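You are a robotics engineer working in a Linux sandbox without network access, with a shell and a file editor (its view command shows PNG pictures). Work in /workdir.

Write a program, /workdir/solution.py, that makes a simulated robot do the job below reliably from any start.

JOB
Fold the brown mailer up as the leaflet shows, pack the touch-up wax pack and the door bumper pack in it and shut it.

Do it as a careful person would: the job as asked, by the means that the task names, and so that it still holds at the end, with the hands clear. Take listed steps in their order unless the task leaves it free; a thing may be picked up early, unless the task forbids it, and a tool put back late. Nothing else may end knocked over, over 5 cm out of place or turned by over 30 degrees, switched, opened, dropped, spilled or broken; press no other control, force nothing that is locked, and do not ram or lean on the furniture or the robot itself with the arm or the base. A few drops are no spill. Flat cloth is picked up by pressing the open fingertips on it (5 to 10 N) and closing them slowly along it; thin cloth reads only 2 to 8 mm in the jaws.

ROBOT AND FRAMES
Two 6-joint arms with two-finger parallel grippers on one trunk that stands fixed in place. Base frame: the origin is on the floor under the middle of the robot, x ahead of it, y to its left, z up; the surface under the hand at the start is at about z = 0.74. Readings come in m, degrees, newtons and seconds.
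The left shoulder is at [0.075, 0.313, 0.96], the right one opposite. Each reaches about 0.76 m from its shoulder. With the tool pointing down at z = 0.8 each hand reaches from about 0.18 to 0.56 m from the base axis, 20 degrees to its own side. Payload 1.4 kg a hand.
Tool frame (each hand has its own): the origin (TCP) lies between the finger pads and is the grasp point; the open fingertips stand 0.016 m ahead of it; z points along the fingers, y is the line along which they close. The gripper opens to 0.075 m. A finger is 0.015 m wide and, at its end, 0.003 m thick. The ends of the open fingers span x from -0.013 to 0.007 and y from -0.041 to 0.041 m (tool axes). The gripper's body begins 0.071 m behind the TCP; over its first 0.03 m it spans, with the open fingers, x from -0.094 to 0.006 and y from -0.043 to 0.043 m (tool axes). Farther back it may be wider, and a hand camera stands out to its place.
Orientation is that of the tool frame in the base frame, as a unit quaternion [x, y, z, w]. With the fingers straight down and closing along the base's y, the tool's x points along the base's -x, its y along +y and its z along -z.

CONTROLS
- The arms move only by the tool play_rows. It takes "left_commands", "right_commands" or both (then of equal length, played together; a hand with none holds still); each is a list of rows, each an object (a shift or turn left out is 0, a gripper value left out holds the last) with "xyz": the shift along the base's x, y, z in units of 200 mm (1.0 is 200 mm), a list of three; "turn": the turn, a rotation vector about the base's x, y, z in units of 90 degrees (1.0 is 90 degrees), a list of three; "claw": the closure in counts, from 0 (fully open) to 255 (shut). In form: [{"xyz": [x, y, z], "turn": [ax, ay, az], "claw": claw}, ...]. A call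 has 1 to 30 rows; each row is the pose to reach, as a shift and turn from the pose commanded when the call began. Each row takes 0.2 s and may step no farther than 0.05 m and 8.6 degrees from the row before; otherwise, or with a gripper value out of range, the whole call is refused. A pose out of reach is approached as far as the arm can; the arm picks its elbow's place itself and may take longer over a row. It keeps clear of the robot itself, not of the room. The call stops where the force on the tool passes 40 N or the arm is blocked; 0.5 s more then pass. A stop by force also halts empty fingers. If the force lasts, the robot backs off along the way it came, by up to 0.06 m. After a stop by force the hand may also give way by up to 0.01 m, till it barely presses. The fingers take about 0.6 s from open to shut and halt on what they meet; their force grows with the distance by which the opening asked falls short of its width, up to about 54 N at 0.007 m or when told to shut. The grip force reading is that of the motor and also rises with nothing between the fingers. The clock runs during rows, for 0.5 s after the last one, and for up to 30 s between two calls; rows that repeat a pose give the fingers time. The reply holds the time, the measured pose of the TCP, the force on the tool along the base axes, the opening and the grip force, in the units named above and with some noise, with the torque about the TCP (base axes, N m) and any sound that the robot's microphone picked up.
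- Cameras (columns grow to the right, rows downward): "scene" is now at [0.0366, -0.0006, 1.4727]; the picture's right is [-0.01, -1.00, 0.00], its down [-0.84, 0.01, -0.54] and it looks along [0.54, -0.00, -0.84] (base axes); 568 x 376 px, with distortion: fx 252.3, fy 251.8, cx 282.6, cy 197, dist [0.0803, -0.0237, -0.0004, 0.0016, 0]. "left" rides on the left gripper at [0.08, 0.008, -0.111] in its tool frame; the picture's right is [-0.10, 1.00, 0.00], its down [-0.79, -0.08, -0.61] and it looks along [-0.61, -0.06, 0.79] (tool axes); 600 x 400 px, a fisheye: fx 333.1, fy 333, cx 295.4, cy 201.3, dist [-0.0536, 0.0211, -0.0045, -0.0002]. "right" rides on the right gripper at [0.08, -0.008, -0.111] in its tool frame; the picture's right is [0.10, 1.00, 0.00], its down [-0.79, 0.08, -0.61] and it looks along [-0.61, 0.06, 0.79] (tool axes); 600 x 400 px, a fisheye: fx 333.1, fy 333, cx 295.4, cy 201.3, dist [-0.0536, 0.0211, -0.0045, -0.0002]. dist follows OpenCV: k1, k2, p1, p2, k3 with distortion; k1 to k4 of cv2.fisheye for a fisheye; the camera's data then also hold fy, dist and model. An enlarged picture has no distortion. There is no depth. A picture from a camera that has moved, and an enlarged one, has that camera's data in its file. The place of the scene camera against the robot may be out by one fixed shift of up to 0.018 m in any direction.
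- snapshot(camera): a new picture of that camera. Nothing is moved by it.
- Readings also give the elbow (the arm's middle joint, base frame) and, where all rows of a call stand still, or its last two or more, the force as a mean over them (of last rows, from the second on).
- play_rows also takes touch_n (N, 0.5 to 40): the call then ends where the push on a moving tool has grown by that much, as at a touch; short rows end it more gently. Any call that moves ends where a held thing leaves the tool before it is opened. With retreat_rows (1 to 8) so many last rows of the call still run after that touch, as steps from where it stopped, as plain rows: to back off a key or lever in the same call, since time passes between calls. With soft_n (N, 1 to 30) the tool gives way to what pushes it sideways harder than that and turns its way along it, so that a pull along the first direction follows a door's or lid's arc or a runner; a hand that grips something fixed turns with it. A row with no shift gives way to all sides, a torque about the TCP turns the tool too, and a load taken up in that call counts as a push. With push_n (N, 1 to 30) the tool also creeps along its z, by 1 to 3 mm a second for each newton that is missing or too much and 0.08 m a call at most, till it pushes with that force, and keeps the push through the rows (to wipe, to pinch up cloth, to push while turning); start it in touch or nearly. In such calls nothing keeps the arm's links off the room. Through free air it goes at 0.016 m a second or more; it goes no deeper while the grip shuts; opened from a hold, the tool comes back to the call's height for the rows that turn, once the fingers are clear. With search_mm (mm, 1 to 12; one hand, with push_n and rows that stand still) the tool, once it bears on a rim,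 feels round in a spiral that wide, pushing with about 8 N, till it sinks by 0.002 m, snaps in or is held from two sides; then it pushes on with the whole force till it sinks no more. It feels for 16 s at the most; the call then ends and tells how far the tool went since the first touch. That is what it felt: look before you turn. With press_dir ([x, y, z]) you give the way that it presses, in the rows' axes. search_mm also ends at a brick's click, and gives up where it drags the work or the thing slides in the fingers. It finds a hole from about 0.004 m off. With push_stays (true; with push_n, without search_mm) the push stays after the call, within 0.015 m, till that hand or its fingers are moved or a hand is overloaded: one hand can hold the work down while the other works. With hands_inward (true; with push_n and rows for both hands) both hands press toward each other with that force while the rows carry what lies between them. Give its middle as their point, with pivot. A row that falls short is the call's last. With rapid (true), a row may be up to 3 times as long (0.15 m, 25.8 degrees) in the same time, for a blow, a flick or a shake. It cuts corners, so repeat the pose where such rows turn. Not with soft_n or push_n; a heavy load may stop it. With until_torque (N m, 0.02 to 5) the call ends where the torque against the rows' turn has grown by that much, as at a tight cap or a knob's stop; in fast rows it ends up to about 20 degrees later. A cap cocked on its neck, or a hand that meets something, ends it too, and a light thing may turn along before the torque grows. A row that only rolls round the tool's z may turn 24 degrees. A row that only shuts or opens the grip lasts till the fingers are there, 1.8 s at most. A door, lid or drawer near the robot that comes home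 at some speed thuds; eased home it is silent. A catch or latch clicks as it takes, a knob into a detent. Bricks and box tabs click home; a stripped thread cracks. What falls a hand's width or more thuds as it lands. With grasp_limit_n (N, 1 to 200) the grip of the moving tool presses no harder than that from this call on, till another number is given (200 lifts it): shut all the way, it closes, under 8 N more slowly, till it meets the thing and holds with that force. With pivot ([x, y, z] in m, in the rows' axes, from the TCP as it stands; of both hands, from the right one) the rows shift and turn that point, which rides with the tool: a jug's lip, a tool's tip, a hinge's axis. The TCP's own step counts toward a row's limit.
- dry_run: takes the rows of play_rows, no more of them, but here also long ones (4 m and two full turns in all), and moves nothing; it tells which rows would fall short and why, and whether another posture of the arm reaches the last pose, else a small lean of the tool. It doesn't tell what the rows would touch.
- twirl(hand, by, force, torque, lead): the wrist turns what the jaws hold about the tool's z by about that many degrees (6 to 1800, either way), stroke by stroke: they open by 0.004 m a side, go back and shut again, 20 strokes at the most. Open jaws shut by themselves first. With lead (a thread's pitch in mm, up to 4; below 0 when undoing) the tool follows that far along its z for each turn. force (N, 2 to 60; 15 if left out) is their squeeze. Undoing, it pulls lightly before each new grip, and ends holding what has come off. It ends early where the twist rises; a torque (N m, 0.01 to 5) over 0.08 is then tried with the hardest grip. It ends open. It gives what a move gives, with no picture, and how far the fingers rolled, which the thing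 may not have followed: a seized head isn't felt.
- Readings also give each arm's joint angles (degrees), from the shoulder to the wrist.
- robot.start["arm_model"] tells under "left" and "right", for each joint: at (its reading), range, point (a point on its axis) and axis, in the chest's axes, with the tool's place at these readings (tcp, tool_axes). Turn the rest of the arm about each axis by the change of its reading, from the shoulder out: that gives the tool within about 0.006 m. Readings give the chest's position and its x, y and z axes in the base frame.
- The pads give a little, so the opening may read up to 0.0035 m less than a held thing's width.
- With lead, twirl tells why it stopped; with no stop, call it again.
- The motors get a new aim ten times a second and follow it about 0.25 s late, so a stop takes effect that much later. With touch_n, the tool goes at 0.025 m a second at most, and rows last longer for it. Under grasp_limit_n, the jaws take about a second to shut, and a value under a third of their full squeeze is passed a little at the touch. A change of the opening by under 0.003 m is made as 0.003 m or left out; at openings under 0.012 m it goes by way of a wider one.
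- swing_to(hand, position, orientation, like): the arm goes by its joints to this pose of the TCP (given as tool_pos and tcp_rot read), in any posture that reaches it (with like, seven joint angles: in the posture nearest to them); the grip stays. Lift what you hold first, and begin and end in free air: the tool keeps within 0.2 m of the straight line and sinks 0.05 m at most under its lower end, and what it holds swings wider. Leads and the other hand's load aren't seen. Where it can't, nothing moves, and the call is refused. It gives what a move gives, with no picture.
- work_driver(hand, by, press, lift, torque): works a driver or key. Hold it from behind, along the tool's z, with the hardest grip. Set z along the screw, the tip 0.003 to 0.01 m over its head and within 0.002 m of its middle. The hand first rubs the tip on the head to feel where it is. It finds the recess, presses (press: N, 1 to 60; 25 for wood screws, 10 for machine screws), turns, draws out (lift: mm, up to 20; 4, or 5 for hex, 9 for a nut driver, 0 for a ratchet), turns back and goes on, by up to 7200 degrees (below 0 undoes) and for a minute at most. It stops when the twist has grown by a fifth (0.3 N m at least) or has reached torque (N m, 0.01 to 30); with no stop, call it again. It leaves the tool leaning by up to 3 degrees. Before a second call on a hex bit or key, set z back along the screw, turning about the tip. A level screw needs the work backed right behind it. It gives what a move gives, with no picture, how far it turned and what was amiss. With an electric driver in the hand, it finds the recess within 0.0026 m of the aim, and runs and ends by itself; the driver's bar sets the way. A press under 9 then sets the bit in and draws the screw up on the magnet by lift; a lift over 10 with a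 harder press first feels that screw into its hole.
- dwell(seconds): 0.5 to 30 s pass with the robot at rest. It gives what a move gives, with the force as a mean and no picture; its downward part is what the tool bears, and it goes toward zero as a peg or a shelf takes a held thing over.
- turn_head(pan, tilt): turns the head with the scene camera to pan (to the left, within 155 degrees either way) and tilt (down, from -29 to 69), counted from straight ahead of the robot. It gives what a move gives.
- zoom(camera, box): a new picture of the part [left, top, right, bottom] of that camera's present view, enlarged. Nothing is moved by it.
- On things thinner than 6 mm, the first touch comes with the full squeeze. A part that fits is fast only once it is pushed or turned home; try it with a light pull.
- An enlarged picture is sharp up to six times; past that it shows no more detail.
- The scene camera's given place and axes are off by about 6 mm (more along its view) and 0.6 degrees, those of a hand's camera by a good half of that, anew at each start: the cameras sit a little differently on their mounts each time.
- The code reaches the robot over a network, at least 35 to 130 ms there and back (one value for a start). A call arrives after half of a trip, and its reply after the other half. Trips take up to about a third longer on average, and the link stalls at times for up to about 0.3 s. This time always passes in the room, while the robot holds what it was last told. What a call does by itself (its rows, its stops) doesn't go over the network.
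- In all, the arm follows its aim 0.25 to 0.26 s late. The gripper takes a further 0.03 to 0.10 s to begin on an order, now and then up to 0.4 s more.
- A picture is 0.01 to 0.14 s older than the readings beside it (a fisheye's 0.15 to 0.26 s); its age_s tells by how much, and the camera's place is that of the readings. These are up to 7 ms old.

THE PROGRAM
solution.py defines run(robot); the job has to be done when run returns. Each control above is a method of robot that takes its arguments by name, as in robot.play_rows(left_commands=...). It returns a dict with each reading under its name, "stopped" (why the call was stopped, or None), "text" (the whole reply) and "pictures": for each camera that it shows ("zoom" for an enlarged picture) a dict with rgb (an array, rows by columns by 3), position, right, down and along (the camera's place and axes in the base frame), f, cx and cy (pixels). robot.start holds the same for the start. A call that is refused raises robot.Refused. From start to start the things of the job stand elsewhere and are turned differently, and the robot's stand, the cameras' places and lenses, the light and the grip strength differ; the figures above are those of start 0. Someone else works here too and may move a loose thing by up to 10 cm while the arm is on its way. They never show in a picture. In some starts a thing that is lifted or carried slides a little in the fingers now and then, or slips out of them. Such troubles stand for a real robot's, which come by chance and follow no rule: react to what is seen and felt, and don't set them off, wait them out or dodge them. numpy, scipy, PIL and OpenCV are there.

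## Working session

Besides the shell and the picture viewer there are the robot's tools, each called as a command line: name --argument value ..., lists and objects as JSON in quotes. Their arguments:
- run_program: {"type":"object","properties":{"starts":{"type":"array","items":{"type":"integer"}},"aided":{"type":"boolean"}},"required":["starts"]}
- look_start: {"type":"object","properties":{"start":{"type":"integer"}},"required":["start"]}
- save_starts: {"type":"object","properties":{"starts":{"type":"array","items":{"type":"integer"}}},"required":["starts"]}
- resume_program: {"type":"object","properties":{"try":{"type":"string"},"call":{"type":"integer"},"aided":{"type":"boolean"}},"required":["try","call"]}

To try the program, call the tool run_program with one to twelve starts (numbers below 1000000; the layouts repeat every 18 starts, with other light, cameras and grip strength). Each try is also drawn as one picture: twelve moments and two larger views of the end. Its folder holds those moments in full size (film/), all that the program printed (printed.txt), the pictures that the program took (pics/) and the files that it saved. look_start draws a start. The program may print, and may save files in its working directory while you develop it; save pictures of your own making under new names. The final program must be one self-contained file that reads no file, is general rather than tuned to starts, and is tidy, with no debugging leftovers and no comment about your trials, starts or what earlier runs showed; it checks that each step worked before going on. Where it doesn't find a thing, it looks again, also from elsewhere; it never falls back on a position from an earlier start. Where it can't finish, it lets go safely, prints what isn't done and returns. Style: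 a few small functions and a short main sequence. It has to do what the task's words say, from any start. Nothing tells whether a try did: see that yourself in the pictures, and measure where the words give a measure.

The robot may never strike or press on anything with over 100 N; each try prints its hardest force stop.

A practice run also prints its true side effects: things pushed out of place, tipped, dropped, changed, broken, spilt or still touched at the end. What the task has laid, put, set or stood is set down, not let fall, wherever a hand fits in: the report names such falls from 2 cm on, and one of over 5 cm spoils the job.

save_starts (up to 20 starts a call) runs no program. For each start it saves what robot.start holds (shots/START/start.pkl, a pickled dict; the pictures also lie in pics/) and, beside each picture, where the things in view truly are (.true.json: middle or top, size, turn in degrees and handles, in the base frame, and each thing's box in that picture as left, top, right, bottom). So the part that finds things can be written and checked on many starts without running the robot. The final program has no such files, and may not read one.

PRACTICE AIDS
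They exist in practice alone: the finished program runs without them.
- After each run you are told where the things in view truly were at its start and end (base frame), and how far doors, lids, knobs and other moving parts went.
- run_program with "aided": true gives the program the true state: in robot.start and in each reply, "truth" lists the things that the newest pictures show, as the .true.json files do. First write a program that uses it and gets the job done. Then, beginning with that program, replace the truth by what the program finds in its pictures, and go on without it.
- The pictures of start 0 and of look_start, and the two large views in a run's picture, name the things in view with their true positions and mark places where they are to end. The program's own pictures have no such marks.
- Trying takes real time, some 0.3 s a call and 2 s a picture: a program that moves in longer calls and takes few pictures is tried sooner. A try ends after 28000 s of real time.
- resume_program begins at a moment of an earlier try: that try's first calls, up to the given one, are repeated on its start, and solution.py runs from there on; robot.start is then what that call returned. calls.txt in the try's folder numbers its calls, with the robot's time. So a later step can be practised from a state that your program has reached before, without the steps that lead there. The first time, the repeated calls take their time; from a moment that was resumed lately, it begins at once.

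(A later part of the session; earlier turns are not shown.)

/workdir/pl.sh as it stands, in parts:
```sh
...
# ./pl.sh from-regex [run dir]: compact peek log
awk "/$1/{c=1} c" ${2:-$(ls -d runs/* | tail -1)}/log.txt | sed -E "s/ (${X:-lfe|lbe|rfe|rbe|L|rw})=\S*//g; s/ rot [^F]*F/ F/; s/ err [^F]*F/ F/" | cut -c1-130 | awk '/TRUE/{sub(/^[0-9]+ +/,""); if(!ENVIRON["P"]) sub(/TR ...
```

run_program --starts '[1,9,2,3,4,5]' --aided true

```text
start 1: the program ran to its end; ended at 1464 s after 671 calls; force stops 2, the hardest at 77 N; side effects: none; picture: runs/097_start1/film.png
truly, at the start (base frame, m): brown mailer middle [0.37, 0.027, 0.741], turned -140.0 degrees; touch-up wax pack middle [0.478, 0.242, 0.749], turned 40.0 degrees; brown mailer inside top [0.373, 0.024, 0.743], turned -140.0 degrees; door bumper pack middle [0.482, -0.433, 0.749], turned 128.0 degrees; brown mailer right back ear middle [0.337, -0.113, 0.741], turned to 0.0 degrees (shut 90.0, open 0.0); brown mailer right wall top middle [0.247, -0.075, 0.741], turned to 0.0 degrees (shut 90.0, open 0.0); brown mailer right inner wall middle [0.221, -0.097, 0.741], turned to 0.0 degrees (shut 90.0, open 0.0); brown mailer right outer wall middle [0.274, -0.053, 0.741], turned to -0.0 degrees (shut 90.0, open 0.0); brown mailer right lid wing middle [0.401, -0.175, 0.741], turned to 0.0 degrees (shut 90.0, open 0.0); brown mailer back wall middle [0.426, -0.041, 0.741], turned to -0.0 degrees (shut 90.0, open 0.0); brown mailer right front ear middle [0.226, 0.02, 0.741], turned to -0.0 degrees (shut 90.0, open 0.0); brown mailer lid middle [0.481, -0.107, 0.741], turned to -0.0 degrees (shut 90.0, open 0.0); brown mailer tuck flap middle [0.534, -0.171, 0.741], turned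 to -0.0 degrees (shut 90.0, open 0.0); brown mailer front wall middle [0.314, 0.094, 0.741], turned to 0.0 degrees (shut 90.0, open 0.0); brown mailer left back ear middle [0.514, 0.034, 0.741], turned to 0.0 degrees (shut 90.0, open 0.0); brown mailer left lid wing middle [0.563, -0.04, 0.741], turned to 0.0 degrees (shut 90.0, open 0.0)
truly, at the end (base frame, m): brown mailer middle [0.381, -0.003, 0.741], turned -77.0 degrees; touch-up wax pack middle [0.384, 0.007, 0.752], turned -78.0 degrees; brown mailer left wall top middle [0.36, 0.085, 0.804], turned to 92.1 degrees (shut 90.0, open 0.0); brown mailer left outer wall middle [0.359, 0.088, 0.773], turned to 89.6 degrees (shut 90.0, open 0.0); brown mailer right wall top middle [0.401, -0.091, 0.805], turned to 82.6 degrees (shut 90.0, open 0.0); brown mailer left inner wall middle [0.361, 0.081, 0.773], turned to 87.3 degrees (shut 90.0, open 0.0); black bar pull middle [0.531, 0.7, 0.825], turned -95.0 degrees; brown mailer left lid wing middle [0.363, 0.077, 0.779], turned to 90.3 degrees (shut 90.0, open 0.0); cabinet hinge carton middle [0.37, 0.78, 0.832], turned 180.0 degrees; brown mailer right outer wall middle [0.402, -0.094, 0.773], turned to 89.6 degrees (shut 90.0, open 0.0); brown mailer right inner wall middle [0.4, -0.087, 0.774], turned to 96.7 degrees (shut 90.0, open 0.0); brown mailer right lid wing middle [0.4, -0.083, 0.779], turned to 89.1 degrees (shut 90.0, open 0.0)
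truly, parts that move: brown mailer right back ear turns from 90 (shut) to 0 (open) degrees: 0 at the start, -8.8 to 144.9 on the way, 89.5 at the end; brown mailer right wall top turns from 90 (shut) to 0 (open) degrees: 0 at the start, -0.1 to 99.2 on the way, 82.6 at the end; brown mailer right inner wall turns from 90 (shut) to 0 (open) degrees: 0 at the start, 0 to 110.8 on the way, 96.7 at the end; brown mailer right outer wall turns from 90 (shut) to 0 (open) degrees: -0 at the start, -0.1 to 95.7 on the way, 89.6 at the end; brown mailer right lid wing turns from 90 (shut) to 0 (open) degrees: 0 at the start, -0.9 to 150.5 on the way, 89.1 at the end; brown mailer back wall turns from 90 (shut) to 0 (open) degrees: -0 at the start, -0 to 140.4 on the way, 91.1 at the end; brown mailer right front ear turns from 90 (shut) to 0 (open) degrees: -0 at the start, -7.2 to 147.9 on the way, 89.5 at the end; brown mailer lid turns from 90 (shut) to 0 (open) degrees: -0 at the start, -4.4 to 91.3 on the way, 91.3 at the end
roll_side: a move was cut short (stopped in row 1 (right hand): the force on the tool passed its limit at 77 N (the readings are from after the stop); the commanded pose is now the measured one)
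roll_side: a move was cut short (stopped in row 2 (right hand): the force on the tool passed its limit at 60 N (the readings are from after the stop); the commanded pose is now the measured one)

start 9: the program ran to its end; ended at 1700 s after 766 calls; force stops 3, the hardest at 78 N; side effects: none; picture: runs/097_start9/film.png
truly, at the start (base frame, m): brown mailer middle [0.27, 0.034, 0.741], turned -112.0 degrees; touch-up wax pack middle [0.375, 0.379, 0.749], turned -15.0 degrees; brown mailer inside top [0.274, 0.033, 0.743], turned -112.0 degrees; door bumper pack middle [0.352, -0.286, 0.749], turned 44.0 degrees; brown mailer right back ear middle [0.307, -0.105, 0.741], turned to 0.0 degrees (shut 90.0, open 0.0); brown mailer back wall middle [0.352, 0.001, 0.741], turned to -0.0 degrees (shut 90.0, open 0.0); brown mailer right lid wing middle [0.392, -0.13, 0.741], turned to 0.0 degrees (shut 90.0, open 0.0); brown mailer right outer wall middle [0.223, -0.082, 0.741], turned to -0.0 degrees (shut 90.0, open 0.0); brown mailer right wall top middle [0.21, -0.114, 0.741], turned to 0.0 degrees (shut 90.0, open 0.0); brown mailer lid middle [0.432, -0.032, 0.741], turned to -0.0 degrees (shut 90.0, open 0.0); brown mailer left outer wall middle [0.318, 0.15, 0.741], turned to -0.0 degrees (shut 90.0, open 0.0); brown mailer right inner wall middle [0.197, -0.146, 0.741], turned to 0.0 degrees (shut 90.0, open 0.0); brown mailer left wall top middle [0.331, 0.182, 0.741], turned to 0.0 degrees (shut 90.0, open 0.0); brown mailer left front ear middle [0.234, 0.173, 0.741], turned to -0.0 degrees (shut 90.0, open 0.0); brown mailer left inner wall middle [0.344, 0.214, 0.741], turned to 0.0 degrees (shut 90.0, open 0.0); brown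 mailer left back ear middle [0.394, 0.108, 0.741], turned to 0.0 degrees (shut 90.0, open 0.0)
truly, at the end (base frame, m): brown mailer middle [0.364, -0.017, 0.741], turned -93.0 degrees; touch-up wax pack middle [0.375, 0.379, 0.749], turned -15.0 degrees; brown mailer inside top [0.368, -0.017, 0.743], turned -93.0 degrees; door bumper pack middle [0.403, -0.387, 0.749], turned 44.0 degrees; brown mailer right lid wing middle [0.41, -0.124, 0.86], turned to 12.9 degrees (shut 90.0, open 0.0); brown mailer right wall top middle [0.359, -0.107, 0.805], turned to 81.5 degrees (shut 90.0, open 0.0); brown mailer right outer wall middle [0.359, -0.11, 0.773], turned to 89.6 degrees (shut 90.0, open 0.0); brown mailer right front ear middle [0.306, -0.089, 0.777], turned to 128.6 degrees (shut 90.0, open 0.0); brown mailer right inner wall middle [0.36, -0.104, 0.775], turned to 98.5 degrees (shut 90.0, open 0.0); brown mailer left wall top middle [0.37, 0.117, 0.794], turned to 22.3 degrees (shut 90.0, open 0.0); brown mailer right back ear middle [0.392, -0.109, 0.772], turned to 89.5 degrees (shut 90.0, open 0.0); brown mailer left inner wall middle [0.369, 0.095, 0.818], turned to 64.6 degrees (shut 90.0, open 0.0); brown mailer left lid wing middle [0.425, 0.086, 0.86], turned to -0.3 degrees (shut 90.0, open 0.0); brown mailer left front ear middle [0.318, 0.077, 0.78], turned to 85.6 degrees (shut 90.0, open 0.0); brown mailer left outer wall middle [0.369, 0.096, 0.766], turned to 51.0 degrees (shut 90.0, open 0.0); brown mailer tuck flap middle [0.418, -0.019, 0.942], turned to 0.2 degrees (shut 90.0, open 0.0)
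truly, parts that move: brown mailer right back ear turns from 90 (shut) to 0 (open) degrees: 0 at the start, -5.9 to 146 on the way, 89.5 at the end; brown mailer back wall turns from 90 (shut) to 0 (open) degrees: -0 at the start, -0 to 138.6 on the way, 88.8 at the end; brown mailer right lid wing turns from 90 (shut) to 0 (open) degrees: 0 at the start, -0.5 to 58.7 on the way, 12.9 at the end; brown mailer right outer wall turns from 90 (shut) to 0 (open) degrees: -0 at the start, -0.9 to 95.1 on the way, 89.6 at the end; brown mailer right wall top turns from 90 (shut) to 0 (open) degrees: 0 at the start, -0.1 to 88.1 on the way, 81.5 at the end; brown mailer lid turns from 90 (shut) to 0 (open) degrees: -0 at the start, -2.9 to 16.3 on the way, 2.7 at the end; brown mailer left outer wall turns from 90 (shut) to 0 (open) degrees: -0 at the start, -2.1 to 90.4 on the way, 51 at the end; brown mailer right inner wall turns from 90 (shut) to 0 (open) degrees: 0 at the start, 0 to 111.1 on the way, 98.5 at the end
roll_side: a move was cut short (stopped in row 2 (right hand): the force on the tool passed its limit at 77 N (the readings are from after the stop); the commanded pose is now the measured one)
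roll_side: a move was cut short (stopped in row 1 (left hand): the force on the tool passed its limit at 78 N (the readings are from after the stop); the commanded pose is now the measured one)
roll_side: a move was cut short (stopped in row 5 (right hand): the force on the tool passed its limit at 40 N (the readings are from after the stop); the commanded pose is now the measured one)
roll_side: a move was cut short (stopped in row 6 (left hand): the arm was blocked; the commanded pose is now the measured one)

start 2: the program ran to its end; ended at 1387 s after 640 calls; force stops 1, the hardest at 48 N; side effects: none; picture: runs/097_start2/film.png
truly, at the start (base frame, m): brown mailer middle [0.396, 0.117, 0.741], turned -86.0 degrees; touch-up wax pack middle [0.554, 0.341, 0.749], turned -168.0 degrees; brown mailer inside top [0.4, 0.117, 0.743], turned -86.0 degrees; door bumper pack middle [0.527, -0.211, 0.749], turned 29.0 degrees; brown mailer left inner wall middle [0.383, 0.31, 0.741], turned to 0.0 degrees (shut 90.0, open 0.0); brown mailer left wall top middle [0.385, 0.276, 0.741], turned to 0.0 degrees (shut 90.0, open 0.0); brown mailer left front ear middle [0.302, 0.226, 0.741], turned to -0.0 degrees (shut 90.0, open 0.0); brown mailer left outer wall middle [0.387, 0.241, 0.741], turned to -0.0 degrees (shut 90.0, open 0.0); brown mailer right inner wall middle [0.408, -0.077, 0.741], turned to 0.0 degrees (shut 90.0, open 0.0); brown mailer right wall top middle [0.406, -0.043, 0.741], turned to 0.0 degrees (shut 90.0, open 0.0)
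truly, at the end (base frame, m): brown mailer middle [0.378, -0.004, 0.741], turned -77.0 degrees; touch-up wax pack middle [0.383, 0.003, 0.752], turned 103.0 degrees; brown mailer left wall top middle [0.358, 0.084, 0.805], turned to 81.2 degrees (shut 90.0, open 0.0); brown mailer left outer wall middle [0.357, 0.087, 0.773], turned to 89.6 degrees (shut 90.0, open 0.0); brown mailer left inner wall middle [0.358, 0.08, 0.775], turned to 98.0 degrees (shut 90.0, open 0.0); brown mailer left lid wing middle [0.36, 0.076, 0.779], turned to 90.5 degrees (shut 90.0, open 0.0); brown mailer right wall top middle [0.398, -0.092, 0.805], turned to 82.1 degrees (shut 90.0, open 0.0); brown mailer right outer wall middle [0.398, -0.095, 0.773], turned to 89.6 degrees (shut 90.0, open 0.0); brown mailer right inner wall middle [0.397, -0.089, 0.774], turned to 97.2 degrees (shut 90.0, open 0.0); brown mailer right lid wing middle [0.397, -0.084, 0.779], turned to 89.1 degrees (shut 90.0, open 0.0)
truly, parts that move: brown mailer left inner wall turns from 90 (shut) to 0 (open) degrees: 0 at the start, -0.1 to 109.6 on the way, 98 at the end; brown mailer left wall top turns from 90 (shut) to 0 (open) degrees: 0 at the start, -0.2 to 98.1 on the way, 81.2 at the end; brown mailer left front ear turns from 90 (shut) to 0 (open) degrees: -0 at the start, -6.3 to 149.2 on the way, 89.5 at the end; brown mailer left outer wall turns from 90 (shut) to 0 (open) degrees: -0 at the start, -0 to 90.4 on the way, 89.6 at the end; brown mailer right inner wall turns from 90 (shut) to 0 (open) degrees: 0 at the start, 0 to 110.4 on the way, 97.2 at the end; brown mailer right wall top turns from 90 (shut) to 0 (open) degrees: 0 at the start, 0 to 99.2 on the way, 82.1 at the end; brown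 mailer left back ear turns from 90 (shut) to 0 (open) degrees: 0 at the start, -7.6 to 148.4 on the way, 89.5 at the end; brown mailer front wall turns from 90 (shut) to 0 (open) degrees: 0 at the start, 0 to 137.9 on the way, 89.3 at the end
roll_side: a move was cut short (stopped in row 2 (right hand): the force on the tool passed its limit at 48 N (the readings are from after the stop); the commanded pose is now the measured one)

start 3: the program ran to its end; ended at 1000 s after 481 calls; force stops 4, the hardest at 61 N; side effects: none; picture: runs/097_start3/film.png
truly, at the start (base frame, m): brown mailer middle [0.319, -0.107, 0.741], turned -87.0 degrees; touch-up wax pack middle [0.411, 0.267, 0.749], turned -139.0 degrees; brown mailer inside top [0.323, -0.107, 0.743], turned -87.0 degrees; door bumper pack middle [0.466, -0.354, 0.749], turned -143.0 degrees; brown mailer left inner wall middle [0.31, 0.087, 0.741], turned to 0.0 degrees (shut 90.0, open 0.0); brown mailer left wall top middle [0.311, 0.053, 0.741], turned to 0.0 degrees (shut 90.0, open 0.0); brown mailer left outer wall middle [0.313, 0.018, 0.741], turned to -0.0 degrees (shut 90.0, open 0.0); brown mailer left back ear middle [0.4, 0.012, 0.741], turned to 0.0 degrees (shut 90.0, open 0.0); brown mailer left front ear middle [0.227, 0.004, 0.741], turned to -0.0 degrees (shut 90.0, open 0.0); brown mailer right wall top middle [0.326, -0.267, 0.741], turned to 0.0 degrees (shut 90.0, open 0.0); brown mailer right outer wall middle [0.325, -0.232, 0.741], turned to -0.0 degrees (shut 90.0, open 0.0); brown mailer right inner wall middle [0.328, -0.301, 0.741], turned to 0.0 degrees (shut 90.0, open 0.0); brown mailer right front ear middle [0.238, -0.226, 0.741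], turned to -0.0 degrees (shut 90.0, open 0.0); brown mailer left lid wing middle [0.488, 0.006, 0.741], turned to 0.0 degrees (shut 90.0, open 0.0); brown mailer right back ear middle [0.411, -0.218, 0.741], turned to 0.0 degrees (shut 90.0, open 0.0); brown mailer back wall middle [0.407, -0.103, 0.741], turned to -0.0 degrees (shut 90.0, open 0.0)
truly, at the end (base frame, m): brown mailer middle [0.422, -0.018, 0.741], turned -100.0 degrees; touch-up wax pack middle [0.445, 0.357, 0.749], turned -139.0 degrees; brown mailer inside top [0.426, -0.018, 0.743], turned -100.0 degrees; door bumper pack middle [0.466, -0.354, 0.749], turned -143.0 degrees; brown mailer right lid wing middle [0.459, -0.131, 0.86], turned to 8.9 degrees (shut 90.0, open 0.0); brown mailer right wall top middle [0.406, -0.106, 0.805], turned to 85.7 degrees (shut 90.0, open 0.0); black bar pull middle [0.481, 0.7, 0.825], turned -95.0 degrees; brown mailer right outer wall middle [0.406, -0.11, 0.773], turned to 89.6 degrees (shut 90.0, open 0.0); brown mailer right inner wall middle [0.407, -0.103, 0.774], turned to 93.6 degrees (shut 90.0, open 0.0); brown mailer left inner wall middle [0.457, 0.173, 0.742], turned to -0.1 degrees (shut 90.0, open 0.0); cabinet hinge carton middle [0.32, 0.78, 0.832], turned 180.0 degrees; brown mailer left wall top middle [0.451, 0.14, 0.742], turned to 0.1 degrees (shut 90.0, open 0.0); brown mailer left lid wing middle [0.5, 0.075, 0.86], turned to -1.4 degrees (shut 90.0, open 0.0); brown mailer left front ear middle [0.407, 0.085, 0.772], turned to 70.8 degrees (shut 90.0, open 0.0); brown mailer left outer wall middle [0.445, 0.105, 0.742], turned to 0.1 degrees (shut 90.0, open 0.0)
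truly, parts that move: brown mailer left inner wall turns from 90 (shut) to 0 (open) degrees: 0 at the start, -0.1 to 0 on the way, -0.1 at the end; brown mailer left wall top turns from 90 (shut) to 0 (open) degrees: 0 at the start, -0.1 to 0.4 on the way, 0.1 at the end; brown mailer left outer wall turns from 90 (shut) to 0 (open) degrees: -0 at the start, -0 to 2.5 on the way, 0.1 at the end; brown mailer left back ear turns from 90 (shut) to 0 (open) degrees: 0 at the start, -5.1 to 146.7 on the way, 76.5 at the end; brown mailer left front ear turns from 90 (shut) to 0 (open) degrees: -0 at the start, -14.3 to 148 on the way, 70.8 at the end; brown mailer right wall top turns from 90 (shut) to 0 (open) degrees: 0 at the start, -0.1 to 97.8 on the way, 85.7 at the end; brown mailer right outer wall turns from 90 (shut) to 0 (open) degrees: -0 at the start, -0.8 to 94 on the way, 89.6 at the end; brown mailer right inner wall turns from 90 (shut) to 0 (open) degrees: 0 at the start, 0 to 105.1 on the way, 93.6 at the end
roll_side: a move was cut short (stopped in row 1 (right hand): the force on the tool passed its limit at 50 N (the readings are from after the stop); the commanded pose is now the measured one)
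roll_side: a move was cut short (stopped in row 2 (right hand): the force on the tool passed its limit at 61 N (the readings are from after the stop); the commanded pose is now the measured one)
roll_side: a move was cut short (stopped in row 3 (right hand): the force on the tool passed its limit at 40 N (the readings are from after the stop); the commanded pose is now the measured one)
roll_side: a move was cut short (stopped in row 2 (right hand): the force on the tool passed its limit at 40 N (the readings are from after the stop); the commanded pose is now the measured one)

start 4: the program ran to its end; ended at 725 s after 354 calls; force stops 1, the hardest at 66 N; side effects: none; picture: runs/097_start4/film.png
truly, at the start (base frame, m): brown mailer middle [0.346, 0.018, 0.741], turned -85.0 degrees; touch-up wax pack middle [0.447, 0.283, 0.749], turned -163.0 degrees; brown mailer inside top [0.35, 0.018, 0.743], turned -85.0 degrees; door bumper pack middle [0.393, -0.366, 0.749], turned 134.0 degrees; brown mailer right outer wall middle [0.357, -0.106, 0.741], turned to -0.0 degrees (shut 90.0, open 0.0); brown mailer right front ear middle [0.27, -0.104, 0.741], turned to -0.0 degrees (shut 90.0, open 0.0); brown mailer right wall top middle [0.36, -0.141, 0.741], turned to 0.0 degrees (shut 90.0, open 0.0); brown mailer right inner wall middle [0.363, -0.175, 0.741], turned to 0.0 degrees (shut 90.0, open 0.0); brown mailer right back ear middle [0.442, -0.089, 0.741], turned to 0.0 degrees (shut 90.0, open 0.0); brown mailer front wall middle [0.259, 0.011, 0.741], turned to 0.0 degrees (shut 90.0, open 0.0); brown mailer back wall middle [0.434, 0.026, 0.741], turned to -0.0 degrees (shut 90.0, open 0.0); brown mailer right lid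 wing middle [0.529, -0.072, 0.741], turned to 0.0 degrees (shut 90.0, open 0.0); brown mailer left front ear middle [0.25, 0.125, 0.741], turned to -0.0 degrees (shut 90.0, open 0.0); brown mailer lid middle [0.52, 0.033, 0.741], turned to -0.0 degrees (shut 90.0, open 0.0); brown mailer left outer wall middle [0.336, 0.143, 0.741], turned to -0.0 degrees (shut 90.0, open 0.0); black bar pull middle [0.481, 0.7, 0.825], turned -95.0 degrees
truly, at the end (base frame, m): brown mailer middle [0.477, 0.352, 0.797], turned -141.0 degrees; touch-up wax pack middle [0.413, 0.373, 0.749], turned -164.0 degrees; door bumper pack middle [0.393, -0.366, 0.749], turned 134.0 degrees; brown mailer right front ear middle [0.423, 0.274, 0.849], turned to 85.5 degrees (shut 90.0, open 0.0); brown mailer front wall middle [0.486, 0.342, 0.87], turned to 68.2 degrees (shut 90.0, open 0.0); brown mailer right outer wall middle [0.405, 0.262, 0.803], turned to 53.0 degrees (shut 90.0, open 0.0); brown mailer right wall top middle [0.407, 0.228, 0.809], turned to 20.5 degrees (shut 90.0, open 0.0); brown mailer right inner wall middle [0.439, 0.226, 0.813], turned to 67.8 degrees (shut 90.0, open 0.0); brown mailer right back ear middle [0.432, 0.261, 0.767], turned to 83.7 degrees (shut 90.0, open 0.0); brown mailer left front ear middle [0.561, 0.385, 0.849], turned to 100.3 degrees (shut 90.0, open 0.0); brown mailer back wall middle [0.505, 0.318, 0.742], turned to 77.2 degrees (shut 90.0, open 0.0); brown mailer left outer wall middle [0.574, 0.431, 0.797], turned to -1.1 degrees (shut 90.0, open 0.0); black bar pull middle [0.481, 0.7, 0.825], turned -95.0 degrees; brown mailer left back ear middle [0.577, 0.377, 0.767], turned to 83.0 degrees (shut 90.0, open 0.0); brown mailer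 left wall top middle [0.601, 0.453, 0.797], turned to -1.4 degrees (shut 90.0, open 0.0); cabinet hinge carton middle [0.32, 0.78, 0.832], turned 180.0 degrees
truly, parts that move: brown mailer right outer wall turns from 90 (shut) to 0 (open) degrees: -0 at the start, -0.6 to 95.1 on the way, 53 at the end; brown mailer right front ear turns from 90 (shut) to 0 (open) degrees: -0 at the start, -9.9 to 147.3 on the way, 85.5 at the end; brown mailer right wall top turns from 90 (shut) to 0 (open) degrees: 0 at the start, -0.1 to 90.7 on the way, 20.5 at the end; brown mailer right inner wall turns from 90 (shut) to 0 (open) degrees: 0 at the start, 0 to 110.8 on the way, 67.8 at the end; brown mailer right back ear turns from 90 (shut) to 0 (open) degrees: 0 at the start, -7.6 to 143.6 on the way, 83.7 at the end; brown mailer front wall turns from 90 (shut) to 0 (open) degrees: 0 at the start, 0 to 139.7 on the way, 68.2 at the end; brown mailer back wall turns from 90 (shut) to 0 (open) degrees: -0 at the start, -0 to 139.8 on the way, 77.2 at the end; brown mailer right lid wing turns from 90 (shut) to 0 (open) degrees: 0 at the start, 0 to 56.9 on the way, 10.4 at the end
roll_side: a move was cut short (stopped in row 4 (left hand): the force on the tool passed its limit at 66 N (the readings are from after the stop); the commanded pose is now the measured one)

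start 5: the program ran to its end; ended at 899 s after 440 calls; force stops 1, the hardest at 49 N; side effects: none; picture: runs/097_start5/film.png
truly, at the start (base frame, m): brown mailer middle [0.371, 0.11, 0.741], turned -70.0 degrees; touch-up wax pack middle [0.443, 0.44, 0.749], turned -108.0 degrees; brown mailer inside top [0.375, 0.111, 0.743], turned -70.0 degrees; door bumper pack middle [0.47, -0.278, 0.749], turned -66.0 degrees; brown mailer right front ear middle [0.33, -0.028, 0.741], turned to -0.0 degrees (shut 90.0, open 0.0); brown mailer right wall top middle [0.427, -0.04, 0.741], turned to 0.0 degrees (shut 90.0, open 0.0); brown mailer right inner wall middle [0.438, -0.072, 0.741], turned to 0.0 degrees (shut 90.0, open 0.0); brown mailer right outer wall middle [0.414, -0.007, 0.741], turned to -0.0 degrees (shut 90.0, open 0.0); brown mailer front wall middle [0.289, 0.079, 0.741], turned to 0.0 degrees (shut 90.0, open 0.0); brown mailer right back ear middle [0.492, 0.032, 0.741], turned to 0.0 degrees (shut 90.0, open 0.0); brown mailer back wall middle [0.454, 0.14, 0.741], turned to -0.0 degrees (shut 90.0, open 0.0); brown mailer left front ear middle [0.25, 0.188, 0.741], turned to -0.0 degrees (shut 90.0, open 0.0); brown mailer right lid wing middle [0.572, 0.072, 0.741], turned to 0.0 degrees (shut 90.0, open 0.0); brown mailer left inner wall middle [0.304, 0.292, 0.741], turned to 0.0 degrees (shut 90.0, open 0.0); brown mailer left outer wall middle [0.328, 0.227, 0.741], turned to -0.0 degrees (shut 90.0, open 0.0); brown mailer left wall top middle [0.316, 0.26, 0.741], turned to 0.0 degrees (shut 90.0, open 0.0)
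truly, at the end (base frame, m): brown mailer middle [0.302, -0.082, 0.796], turned -117.0 degrees; touch-up wax pack middle [0.443, 0.44, 0.749], turned -108.0 degrees; brown mailer inside top [0.305, -0.083, 0.793], turned -117.0 degrees; door bumper pack middle [0.422, -0.369, 0.749], turned -66.0 degrees; brown mailer right wall top middle [0.289, -0.222, 0.81], turned to 48.1 degrees (shut 90.0, open 0.0); brown mailer right inner wall middle [0.312, -0.2, 0.813], turned to 63.5 degrees (shut 90.0, open 0.0); brown mailer right front ear middle [0.281, -0.173, 0.84], turned to 88.2 degrees (shut 90.0, open 0.0); brown mailer right outer wall middle [0.272, -0.193, 0.803], turned to 53.3 degrees (shut 90.0, open 0.0); brown mailer right lid wing middle [0.372, -0.236, 0.75], turned to 14.6 degrees (shut 90.0, open 0.0); brown mailer right back ear middle [0.298, -0.185, 0.768], turned to 81.8 degrees (shut 90.0, open 0.0); brown mailer front wall middle [0.315, -0.089, 0.863], turned to 81.4 degrees (shut 90.0, open 0.0); brown mailer lid middle [0.42, -0.143, 0.744], turned to -5.0 degrees (shut 90.0, open 0.0); brown mailer back wall middle [0.344, -0.103, 0.744], turned to 78.5 degrees (shut 90.0, open 0.0); brown mailer tuck flap middle [0.493, -0.181, 0.742], turned to 0.2 degrees (shut 90.0, open 0.0); brown mailer left inner wall middle [0.394, 0.089, 0.797], turned to 0.6 degrees (shut 90.0, open 0.0); brown mailer left front ear middle [0.367, -0.006, 0.841], turned to 71.9 degrees (shut 90.0, open 0.0)
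truly, parts that move: brown mailer right front ear turns from 90 (shut) to 0 (open) degrees: -0 at the start, -5.7 to 148.9 on the way, 88.2 at the end; brown mailer right wall top turns from 90 (shut) to 0 (open) degrees: 0 at the start, -0.1 to 99.5 on the way, 48.1 at the end; brown mailer right inner wall turns from 90 (shut) to 0 (open) degrees: 0 at the start, 0 to 118.8 on the way, 63.5 at the end; brown mailer right outer wall turns from 90 (shut) to 0 (open) degrees: -0 at the start, -0.1 to 92.5 on the way, 53.3 at the end; brown mailer front wall turns from 90 (shut) to 0 (open) degrees: 0 at the start, 0 to 137.6 on the way, 81.4 at the end; brown mailer right back ear turns from 90 (shut) to 0 (open) degrees: 0 at the start, -8.1 to 140.6 on the way, 81.8 at the end; brown mailer back wall turns from 90 (shut) to 0 (open) degrees: -0 at the start, -0 to 140.1 on the way, 78.5 at the end; brown mailer left front ear turns from 90 (shut) to 0 (open) degrees: -0 at the start, -5.7 to 146.2 on the way, 71.9 at the end
roll_side: a move was cut short (stopped in row 1 (right hand): the force on the tool passed its limit at 49 N (the readings are from after the stop); the commanded pose is now the measured one)
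```

```bash
cd /workdir; for r in runs/097_*; do echo "#### $r $(cat $r/printed.txt | tr '\n' '|' | cut -c1-300)"; grep -E "^==|TROUBLE|GAVE|DONE|Error" $r/log.txt | sed 's/== //' | tr '\n' ' ' | cut -c1-900; echo; done
```

```text
#### runs/097_start1 roll_side: a move was cut short (stopped in row 1 (right hand): the force on the tool passed its limit at 77 N (the readings are from after the stop); the commanded pose is now the measured one)|roll_side: a move was cut short (stopped in row 2 (right hand): the force on the tool passed its limit at
051_clear_pack_t 068_slide 074_slide 079_lift_lid 104_bend_back_wall 124_slide 130_crack_front_wall 145_slide 150_bend_front_wall 172_carry_box 179_fold_ears_r 211_fold_ears_l 243_raise_side_r 267_roll_side_r TROUBLE a move was cut short (stopped in row 1 (right hand): the force on the tool passed its limit at 77 N (the readings are from after the stop); the commanded pose is now the measured one) 307_roll_side_r TROUBLE a move was cut short (stopped in row 2 (right hand): the force on the tool passed its limit at 60 N (the readings are from after the stop); the commanded pose is now the measured one) 342_roll_side_r 426_carry_box 433_raise_side_l 458_raise_side_l 483_raise_side_l 507_roll_side_l 560_stow_pack_t 577_stow_pack_d 595_fold_wing_l 615_fold_wing_r 635_fold_tuck_r 645_carry_box 652_shut_lid DONE 

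#### runs/097_start2 roll_side: a move was cut short (stopped in row 2 (right hand): the force on the tool passed its limit at 48 N (the readings are from after the stop); the commanded pose is now the measured one)|
054_clear_pack_d 069_slide 075_slide 080_lift_lid 106_bend_back_wall 126_slide 132_crack_front_wall 147_slide 152_bend_front_wall 174_carry_box 181_fold_ears_r 213_fold_ears_l 245_raise_side_r 269_roll_side_r TROUBLE a move was cut short (stopped in row 2 (right hand): the force on the tool passed its limit at 48 N (the readings are from after the stop); the commanded pose is now the measured one) 362_roll_side_r 389_carry_box 396_raise_side_l 421_raise_side_l 446_raise_side_l 471_raise_side_l 496_carry_box 503_roll_side_l 529_stow_pack_t 546_stow_pack_d 564_fold_wing_l 584_fold_wing_r 604_fold_tuck_r 614_carry_box 621_shut_lid DONE 

#### runs/097_start3 roll_side: a move was cut short (stopped in row 1 (right hand): the force on the tool passed its limit at 50 N (the readings are from after the stop); the commanded pose is now the measured one)|roll_side: a move was cut short (stopped in row 2 (right hand): the force on the tool passed its limit at
051_clear_pack_t 068_slide 074_lift_lid 099_bend_back_wall 118_slide 124_slide 129_crack_front_wall 144_slide 149_bend_front_wall 172_carry_box 179_fold_ears_r 211_fold_ears_l 243_raise_side_r 267_roll_side_r TROUBLE a move was cut short (stopped in row 1 (right hand): the force on the tool passed its limit at 50 N (the readings are from after the stop); the commanded pose is now the measured one) 307_roll_side_r TROUBLE a move was cut short (stopped in row 2 (right hand): the force on the tool passed its limit at 61 N (the readings are from after the stop); the commanded pose is now the measured one) 342_carry_box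 349_roll_side_r TROUBLE a move was cut short (stopped in row 3 (right hand): the force on the tool passed its limit at 40 N (the readings are from after the stop); the commanded pose is now the measured one) 411_carry_box 418_roll_side_r TROUBLE a move was cut short (stopped i

#### runs/097_start4 roll_side: a move was cut short (stopped in row 4 (left hand): the force on the tool passed its limit at 66 N (the readings are from after the stop); the commanded pose is now the measured one)|
051_clear_pack_t 068_lift_lid 093_bend_back_wall 113_slide 119_crack_front_wall 134_slide 139_bend_front_wall 162_fold_ears_r 194_fold_ears_l 226_raise_side_r 250_roll_side_r TROUBLE a move was cut short (stopped in row 4 (left hand): the force on the tool passed its limit at 66 N (the readings are from after the stop); the commanded pose is now the measured one) GAVE UP the mailer's shape can't be made out 

#### runs/097_start5 roll_side: a move was cut short (stopped in row 1 (right hand): the force on the tool passed its limit at 49 N (the readings are from after the stop); the commanded pose is now the measured one)|
054_clear_pack_d 069_slide 075_slide 080_lift_lid 106_bend_back_wall 126_slide 132_crack_front_wall 147_slide 152_bend_front_wall 175_fold_ears_r 207_fold_ears_l 239_carry_box 246_raise_side_r 270_roll_side_r 394_carry_box 401_roll_side_r TROUBLE a move was cut short (stopped in row 1 (right hand): the force on the tool passed its limit at 49 N (the readings are from after the stop); the commanded pose is now the measured one) GAVE UP the mailer's shape can't be made out 

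#### runs/097_start9 roll_side: a move was cut short (stopped in row 2 (right hand): the force on the tool passed its limit at 77 N (the readings are from after the stop); the commanded pose is now the measured one)|roll_side: a move was cut short (stopped in row 1 (left hand): the force on the tool passed its limit at 
056_clear_pack_d 073_slide 078_lift_lid 102_bend_back_wall 121_slide 127_slide 132_crack_front_wall 147_slide 152_bend_front_wall 175_carry_box 182_fold_ears_r 214_fold_ears_l 246_raise_side_r 270_roll_side_r TROUBLE a move was cut short (stopped in row 2 (right hand): the force on the tool passed its limit at 77 N (the readings are from after the stop); the commanded pose is now the measured one) 310_roll_side_r TROUBLE a move was cut short (stopped in row 1 (left hand): the force on the tool passed its limit at 78 N (the readings are from after the stop); the commanded pose is now the measured one) 363_carry_box 370_roll_side_r TROUBLE a move was cut short (stopped in row 5 (right hand): the force on the tool passed its limit at 40 N (the readings are from after the stop); the commanded pose is now the measured one) 457_roll_side_r 499_raise_side_l 524_raise_side_l 552_carry_box 559_ro
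```

```bash
cd /workdir; for s in 1 9 2 3 4 5; do echo "#### $s"; awk '/roll_side_r/{c++} c==1' runs/097_start$s/log.txt | sed -E "s/ (lfe|lbe|L|rw)=\S*//g; s/ rot [^F]*F/ F/; s/ err [^F]*F/ F/; s/\(the readings.*//; s/; the commanded.*//" | grep -vE "^[0-9]+ f[0-9]|TROUBLE|^==" | awk '/TRUE/{sub(/^[0-9]+ +/,""); sub(/TRUE [^ ]+ [^ ]+ [^ ]+ /,""); printf " |%s",$0; next} {printf "\n%s",$0}' | cut -c1-170 | head -13; echo; done
```

```text
#### 1
 |level  F=74.1 B=70.5 rfe=113 rbe=111 ro=95.7 rt=52.2 ri=19.0
281 on ears l tip 2.7 77.9 65.5 F -0 -1 19 w 74.7 |on ears  F=73.7 B=70.4 rfe=109 rbe=110 ro=94.9 rt=54.9 ri=18.4
283 drawn l tip 0.8 78.7 57.6 F -3 1 20 w 36.0 | F=88.3 B=90.0 rfe=90 rbe=90 ro=90.4 rt=62.7 ri=18.1
285 eased l tip 0.8 78.3 58.8 F -1 0 18 w 39.3 | F=86.6 B=88.3 rfe=90 rbe=90 ro=90.4 rt=63.0 ri=18.1
287 rolled r tip 18.7 -76.8 40.2 F -4 -4 4 w 37.8 | F=86.6 B=88.3 rfe=90 rbe=90 ro=90.4 rt=99.0 ri=38.9
290 play_rows stopped in row 13 (right hand): the held thing left the tool
291 down r tip 22.0 -87.9 34.4 F -0 -0 5 w 12.9 | F=84.3 B=88.6 rfe=89 rbe=90 ro=89.5 rt=71.3 ri=102.9
293 closed g36 r tip 18.7 -89.7 30.5 F -1 -1 7 w 8.7 | F=84.3 B=88.6 rfe=90 rbe=90 ro=89.9 rt=71.5 ri=108.6
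295 press11 g37 r tip 17.7 -89.9 29.2 F -1 -1 13 w 8.7 | F=84.3 B=88.6 rfe=90 rbe=90 ro=89.9 rt=71.6 ri=108.5
297 press17 g37 r tip 16.9 -91.6 27.5 F -1 -1 18 w 8.7 | F=84.3 B=88.6 rfe=90 rbe=90 ro=89.9 rt=71.8 ri=108.4
299 press22 g37 r tip 16.4 -92.1 27.1 F -1 -1 21 w 8.7 | F=84.3 B=88.6 rfe=90 rbe=90 ro=90.0 rt=71.9 ri=108.2
301 press27 g36 r tip 16.4 -92.1 27.1 F -1 -1 21 w 8.7 | F=84.3 B=88.6 rfe=90 rbe=90 ro=90.0 rt=71.9 ri=108.2
303 play_rows stopped in row 1 (right hand): the force on the tool passed its limit at 77 N 

#### 9
 |level  F=76.0 B=67.8 rfe=113 rbe=110 ro=95.1 rt=55.5 ri=16.6
284 on ears l tip 3.0 73.7 64.9 F 1 -1 18 w 74.5 |on ears  F=76.6 B=66.4 rfe=105 rbe=107 ro=93.7 rt=58.9 ri=15.7
286 drawn l tip 1.2 74.9 57.4 F -2 0 20 w 35.8 | F=84.8 B=86.2 rfe=91 rbe=91 ro=90.4 rt=64.0 ri=15.2
288 eased l tip 0.8 74.1 58.8 F -1 1 17 w 40.0 | F=83.1 B=84.0 rfe=91 rbe=91 ro=90.4 rt=64.1 ri=15.1
290 rolled r tip 21.3 -77.0 41.6 F -2 -3 4 w 36.4 | F=83.6 B=84.0 rfe=90 rbe=90 ro=90.2 rt=88.1 ri=50.5
293 play_rows stopped in row 13 (right hand): the held thing left the tool
294 down r tip 22.6 -89.3 34.9 F -1 -1 6 w 13.2 | F=83.1 B=83.7 rfe=89 rbe=89 ro=89.5 rt=71.0 ri=103.6
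296 closed g35 r tip 21.0 -90.9 31.7 F 1 0 7 w 8.7 | F=83.1 B=83.6 rfe=90 rbe=90 ro=90.1 rt=68.9 ri=111.1
298 press11 g35 r tip 20.2 -91.2 31.2 F -0 -1 14 w 8.7 | F=83.1 B=83.6 rfe=90 rbe=90 ro=90.1 rt=68.9 ri=111.1
300 press17 g35 r tip 19.5 -93.1 30.5 F -2 -1 19 w 8.7 | F=83.1 B=83.6 rfe=90 rbe=90 ro=90.0 rt=68.9 ri=111.1
302 press22 g36 r tip 19.0 -94.1 30.0 F -3 -3 23 w 8.7 | F=83.1 B=83.6 rfe=90 rbe=90 ro=90.2 rt=69.0 ri=111.1
304 press27 g35 r tip 19.1 -94.1 30.0 F -2 -3 23 w 8.7 | F=83.1 B=83.6 rfe=90 rbe=90 ro=90.2 rt=69.0 ri=111.0
306 play_rows stopped in row 2 (right hand): the force on the tool passed its limit at 77 N 

#### 2
 |level  F=75.1 B=70.4 rfe=113 rbe=110 ro=95.5 rt=50.5 ri=17.9
283 on ears l tip 1.7 77.6 65.6 F -2 -1 19 w 74.6 |on ears  F=73.7 B=70.2 rfe=109 rbe=109 ro=95.0 rt=52.3 ri=17.1
285 drawn l tip 0.7 78.3 58.0 F -3 1 20 w 36.6 | F=88.9 B=89.4 rfe=90 rbe=90 ro=90.4 rt=59.7 ri=16.8
287 eased l tip 0.2 77.5 59.2 F -1 -0 17 w 39.6 | F=87.1 B=87.7 rfe=90 rbe=90 ro=90.4 rt=59.8 ri=16.8
289 rolled r tip 18.7 -76.5 38.9 F -3 -2 4 w 36.3 | F=87.1 B=87.7 rfe=90 rbe=90 ro=90.3 rt=99.1 ri=39.7
292 down r tip 22.4 -88.3 36.8 F -4 -1 10 w 13.5 | F=87.1 B=87.7 rfe=90 rbe=90 ro=90.1 rt=72.4 ri=99.4
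294 closed g7 r tip 22.5 -88.3 36.8 F -3 -2 10 w 13.5 | F=87.1 B=87.7 rfe=90 rbe=90 ro=90.0 rt=72.5 ri=99.4
296 press11 g9 r tip 21.7 -88.4 32.8 F -1 -0 13 w 13.9 | F=87.1 B=87.7 rfe=90 rbe=90 ro=89.9 rt=72.6 ri=99.4
298 press17 g9 r tip 20.0 -89.6 26.3 F 1 -0 14 w 14.2 | F=87.1 B=87.7 rfe=90 rbe=90 ro=89.4 rt=72.7 ri=100.3
300 press22 g11 r tip 18.4 -88.7 22.6 F 2 0 13 w 14.2 | F=87.1 B=87.7 rfe=90 rbe=90 ro=89.4 rt=72.6 ri=100.6
302 press27 g10 r tip 18.2 -88.7 22.2 F 2 1 13 w 14.2 | F=87.1 B=87.7 rfe=90 rbe=90 ro=89.4 rt=72.4 ri=100.9
304 press27 g10 r tip 17.8 -88.8 21.9 F 3 1 12 w 14.2 | F=87.1 B=87.7 rfe=90 rbe=90 ro=89.4 rt=72.2 ri=101.2
310 on ears l tip 1.5 76.8 64.0 F -0 1 18 w 74.2 |on ears  F=85.5 B=84.2 rfe=88 rbe=88 ro=79.2 rt=57.5 ri=61.2

#### 3
 |level  F=78.2 B=68.8 rfe=108 rbe=108 ro=93.5 rt=58.3 ri=19.2
281 on ears l tip 2.2 78.5 64.4 F 1 -0 17 w 74.5 |on ears  F=78.4 B=68.5 rfe=103 rbe=106 ro=92.7 rt=61.6 ri=17.5
283 drawn l tip 0.1 79.0 56.5 F -1 2 18 w 36.4 | F=87.2 B=87.9 rfe=90 rbe=90 ro=90.4 rt=64.8 ri=17.2
285 eased l tip 0.0 79.1 57.7 F 0 1 17 w 39.2 | F=85.4 B=86.4 rfe=90 rbe=90 ro=90.4 rt=65.0 ri=17.2
287 rolled r tip 17.8 -76.4 39.2 F -2 -2 3 w 37.1 | F=85.4 B=86.4 rfe=90 rbe=90 ro=90.3 rt=97.8 ri=42.9
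290 play_rows stopped in row 8 (right hand): the held thing left the tool
291 down r tip 22.7 -88.8 34.4 F 0 -1 5 w 12.6 | F=85.4 B=88.4 rfe=90 rbe=90 ro=89.6 rt=70.2 ri=105.1
293 closed g31 r tip 22.1 -89.6 32.9 F 0 -1 6 w 9.0 | F=85.4 B=88.3 rfe=90 rbe=90 ro=89.9 rt=79.2 ri=101.2
295 press11 g31 r tip 21.6 -90.3 31.9 F -2 -1 13 w 9.0 | F=85.4 B=88.3 rfe=90 rbe=90 ro=90.0 rt=79.2 ri=101.2
297 press17 g31 r tip 20.2 -91.2 30.5 F -2 -1 18 w 9.0 | F=85.4 B=88.3 rfe=90 rbe=90 ro=90.0 rt=79.2 ri=101.1
299 press22 g31 r tip 19.7 -91.1 30.2 F -1 -2 20 w 9.0 | F=85.4 B=88.3 rfe=90 rbe=90 ro=90.0 rt=79.3 ri=101.0
301 press27 g31 r tip 19.7 -91.2 30.2 F -1 -2 21 w 9.0 | F=85.4 B=88.3 rfe=90 rbe=90 ro=90.0 rt=79.4 ri=101.0
303 play_rows stopped in row 1 (right hand): the force on the tool passed its limit at 50 N 

#### 4
 |level  F=76.3 B=70.6 rfe=115 rbe=110 ro=95.0 rt=54.7 ri=16.2
264 on ears l tip 3.2 79.4 65.9 F -3 1 20 w 74.5 |on ears  F=77.3 B=69.7 rfe=105 rbe=107 ro=93.3 rt=59.1 ri=15.3
266 drawn l tip 2.7 79.6 58.6 F -2 1 18 w 36.5 | F=85.4 B=88.0 rfe=90 rbe=90 ro=90.4 rt=63.9 ri=14.9
268 eased l tip 2.4 79.0 59.4 F -2 1 16 w 39.5 | F=83.7 B=86.3 rfe=90 rbe=90 ro=90.4 rt=64.0 ri=14.8
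270 rolled r tip 20.2 -77.5 40.0 F -2 -4 4 w 35.7 | F=84.2 B=86.4 rfe=90 rbe=90 ro=90.3 rt=90.7 ri=49.2
273 down r tip 22.9 -90.0 37.7 F -4 -2 10 w 13.7 | F=83.7 B=86.3 rfe=90 rbe=90 ro=90.4 rt=71.5 ri=100.8
275 closed g5 r tip 22.9 -89.9 37.7 F -3 -2 10 w 13.7 | F=83.7 B=86.3 rfe=90 rbe=90 ro=90.4 rt=71.5 ri=100.8
277 press11 g7 r tip 21.9 -90.5 34.3 F -2 -1 13 w 13.7 | F=83.7 B=86.3 rfe=90 rbe=90 ro=90.3 rt=71.5 ri=100.8
279 press17 g8 r tip 20.4 -91.0 29.5 F 0 -1 15 w 14.1 | F=83.7 B=86.3 rfe=90 rbe=90 ro=90.2 rt=71.6 ri=100.8
281 press22 g9 r tip 20.1 -91.1 27.9 F 1 0 15 w 14.1 | F=83.7 B=86.3 rfe=90 rbe=90 ro=90.1 rt=71.7 ri=100.9
283 press27 g9 r tip 20.0 -91.1 27.6 F 1 -0 16 w 14.1 | F=83.7 B=86.3 rfe=90 rbe=90 ro=90.0 rt=71.8 ri=100.9
285 press27 g9 r tip 20.0 -91.2 27.4 F 1 0 15 w 14.1 | F=83.7 B=86.3 rfe=90 rbe=90 ro=89.9 rt=71.8 ri=100.9
291 on ears l tip 3.5 79.0 64.8 F -3 2 20 w 73.7 |on ears  F=84.9 B=83.1 rfe=88 rbe=88 ro=79.8 rt=54.6 ri=64.0

#### 5
 |level  F=81.4 B=71.7 rfe=105 rbe=103 ro=92.4 rt=57.3 ri=17.9
284 on ears l tip 3.9 77.9 66.3 F 0 -0 17 w 73.9 |on ears  F=82.5 B=70.9 rfe=100 rbe=103 ro=91.5 rt=60.4 ri=16.7
286 drawn l tip 2.5 78.3 58.1 F -4 -0 19 w 36.1 | F=90.6 B=90.6 rfe=90 rbe=90 ro=90.4 rt=62.5 ri=16.0
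288 eased l tip 3.2 78.3 59.6 F -3 1 20 w 40.3 | F=88.9 B=87.9 rfe=90 rbe=90 ro=90.4 rt=62.7 ri=15.9
290 rolled r tip 17.6 -76.9 40.6 F -4 -3 3 w 35.4 | F=88.9 B=87.9 rfe=90 rbe=90 ro=90.4 rt=99.5 ri=38.1
293 play_rows stopped in row 15 (right hand): the held thing left the tool
294 down r tip 21.6 -87.9 34.9 F -1 -1 7 w 13.3 | F=88.9 B=84.4 rfe=90 rbe=89 ro=89.4 rt=72.2 ri=101.3
296 closed g4 r tip 19.0 -89.4 31.3 F 0 -1 6 w 10.7 | F=88.9 B=84.4 rfe=90 rbe=90 ro=89.8 rt=69.6 ri=107.9
298 press11 g5 r tip 16.5 -88.8 23.9 F 3 -1 8 w 10.9 | F=88.9 B=84.4 rfe=90 rbe=90 ro=89.8 rt=69.6 ri=108.0
300 press17 g4 r tip 12.0 -90.1 15.7 F 3 1 11 w 10.8 | F=88.8 B=84.4 rfe=90 rbe=90 ro=89.9 rt=69.5 ri=108.6
302 press22 g4 r tip 11.1 -90.0 15.2 F 5 1 12 w 10.7 | F=88.8 B=84.4 rfe=90 rbe=90 ro=89.9 rt=69.5 ri=108.7
304 press27 g4 r tip 11.1 -90.1 15.2 F 4 1 13 w 10.7 | F=88.8 B=84.4 rfe=90 rbe=90 ro=89.9 rt=69.6 ri=108.7
306 press27 g0 r tip 9.9 -91.2 14.3 F 4 1 13 w 14.0 | F=88.7 B=84.4 rfe=90 rbe=90 ro=89.8 rt=70.0 ri=108.2
```

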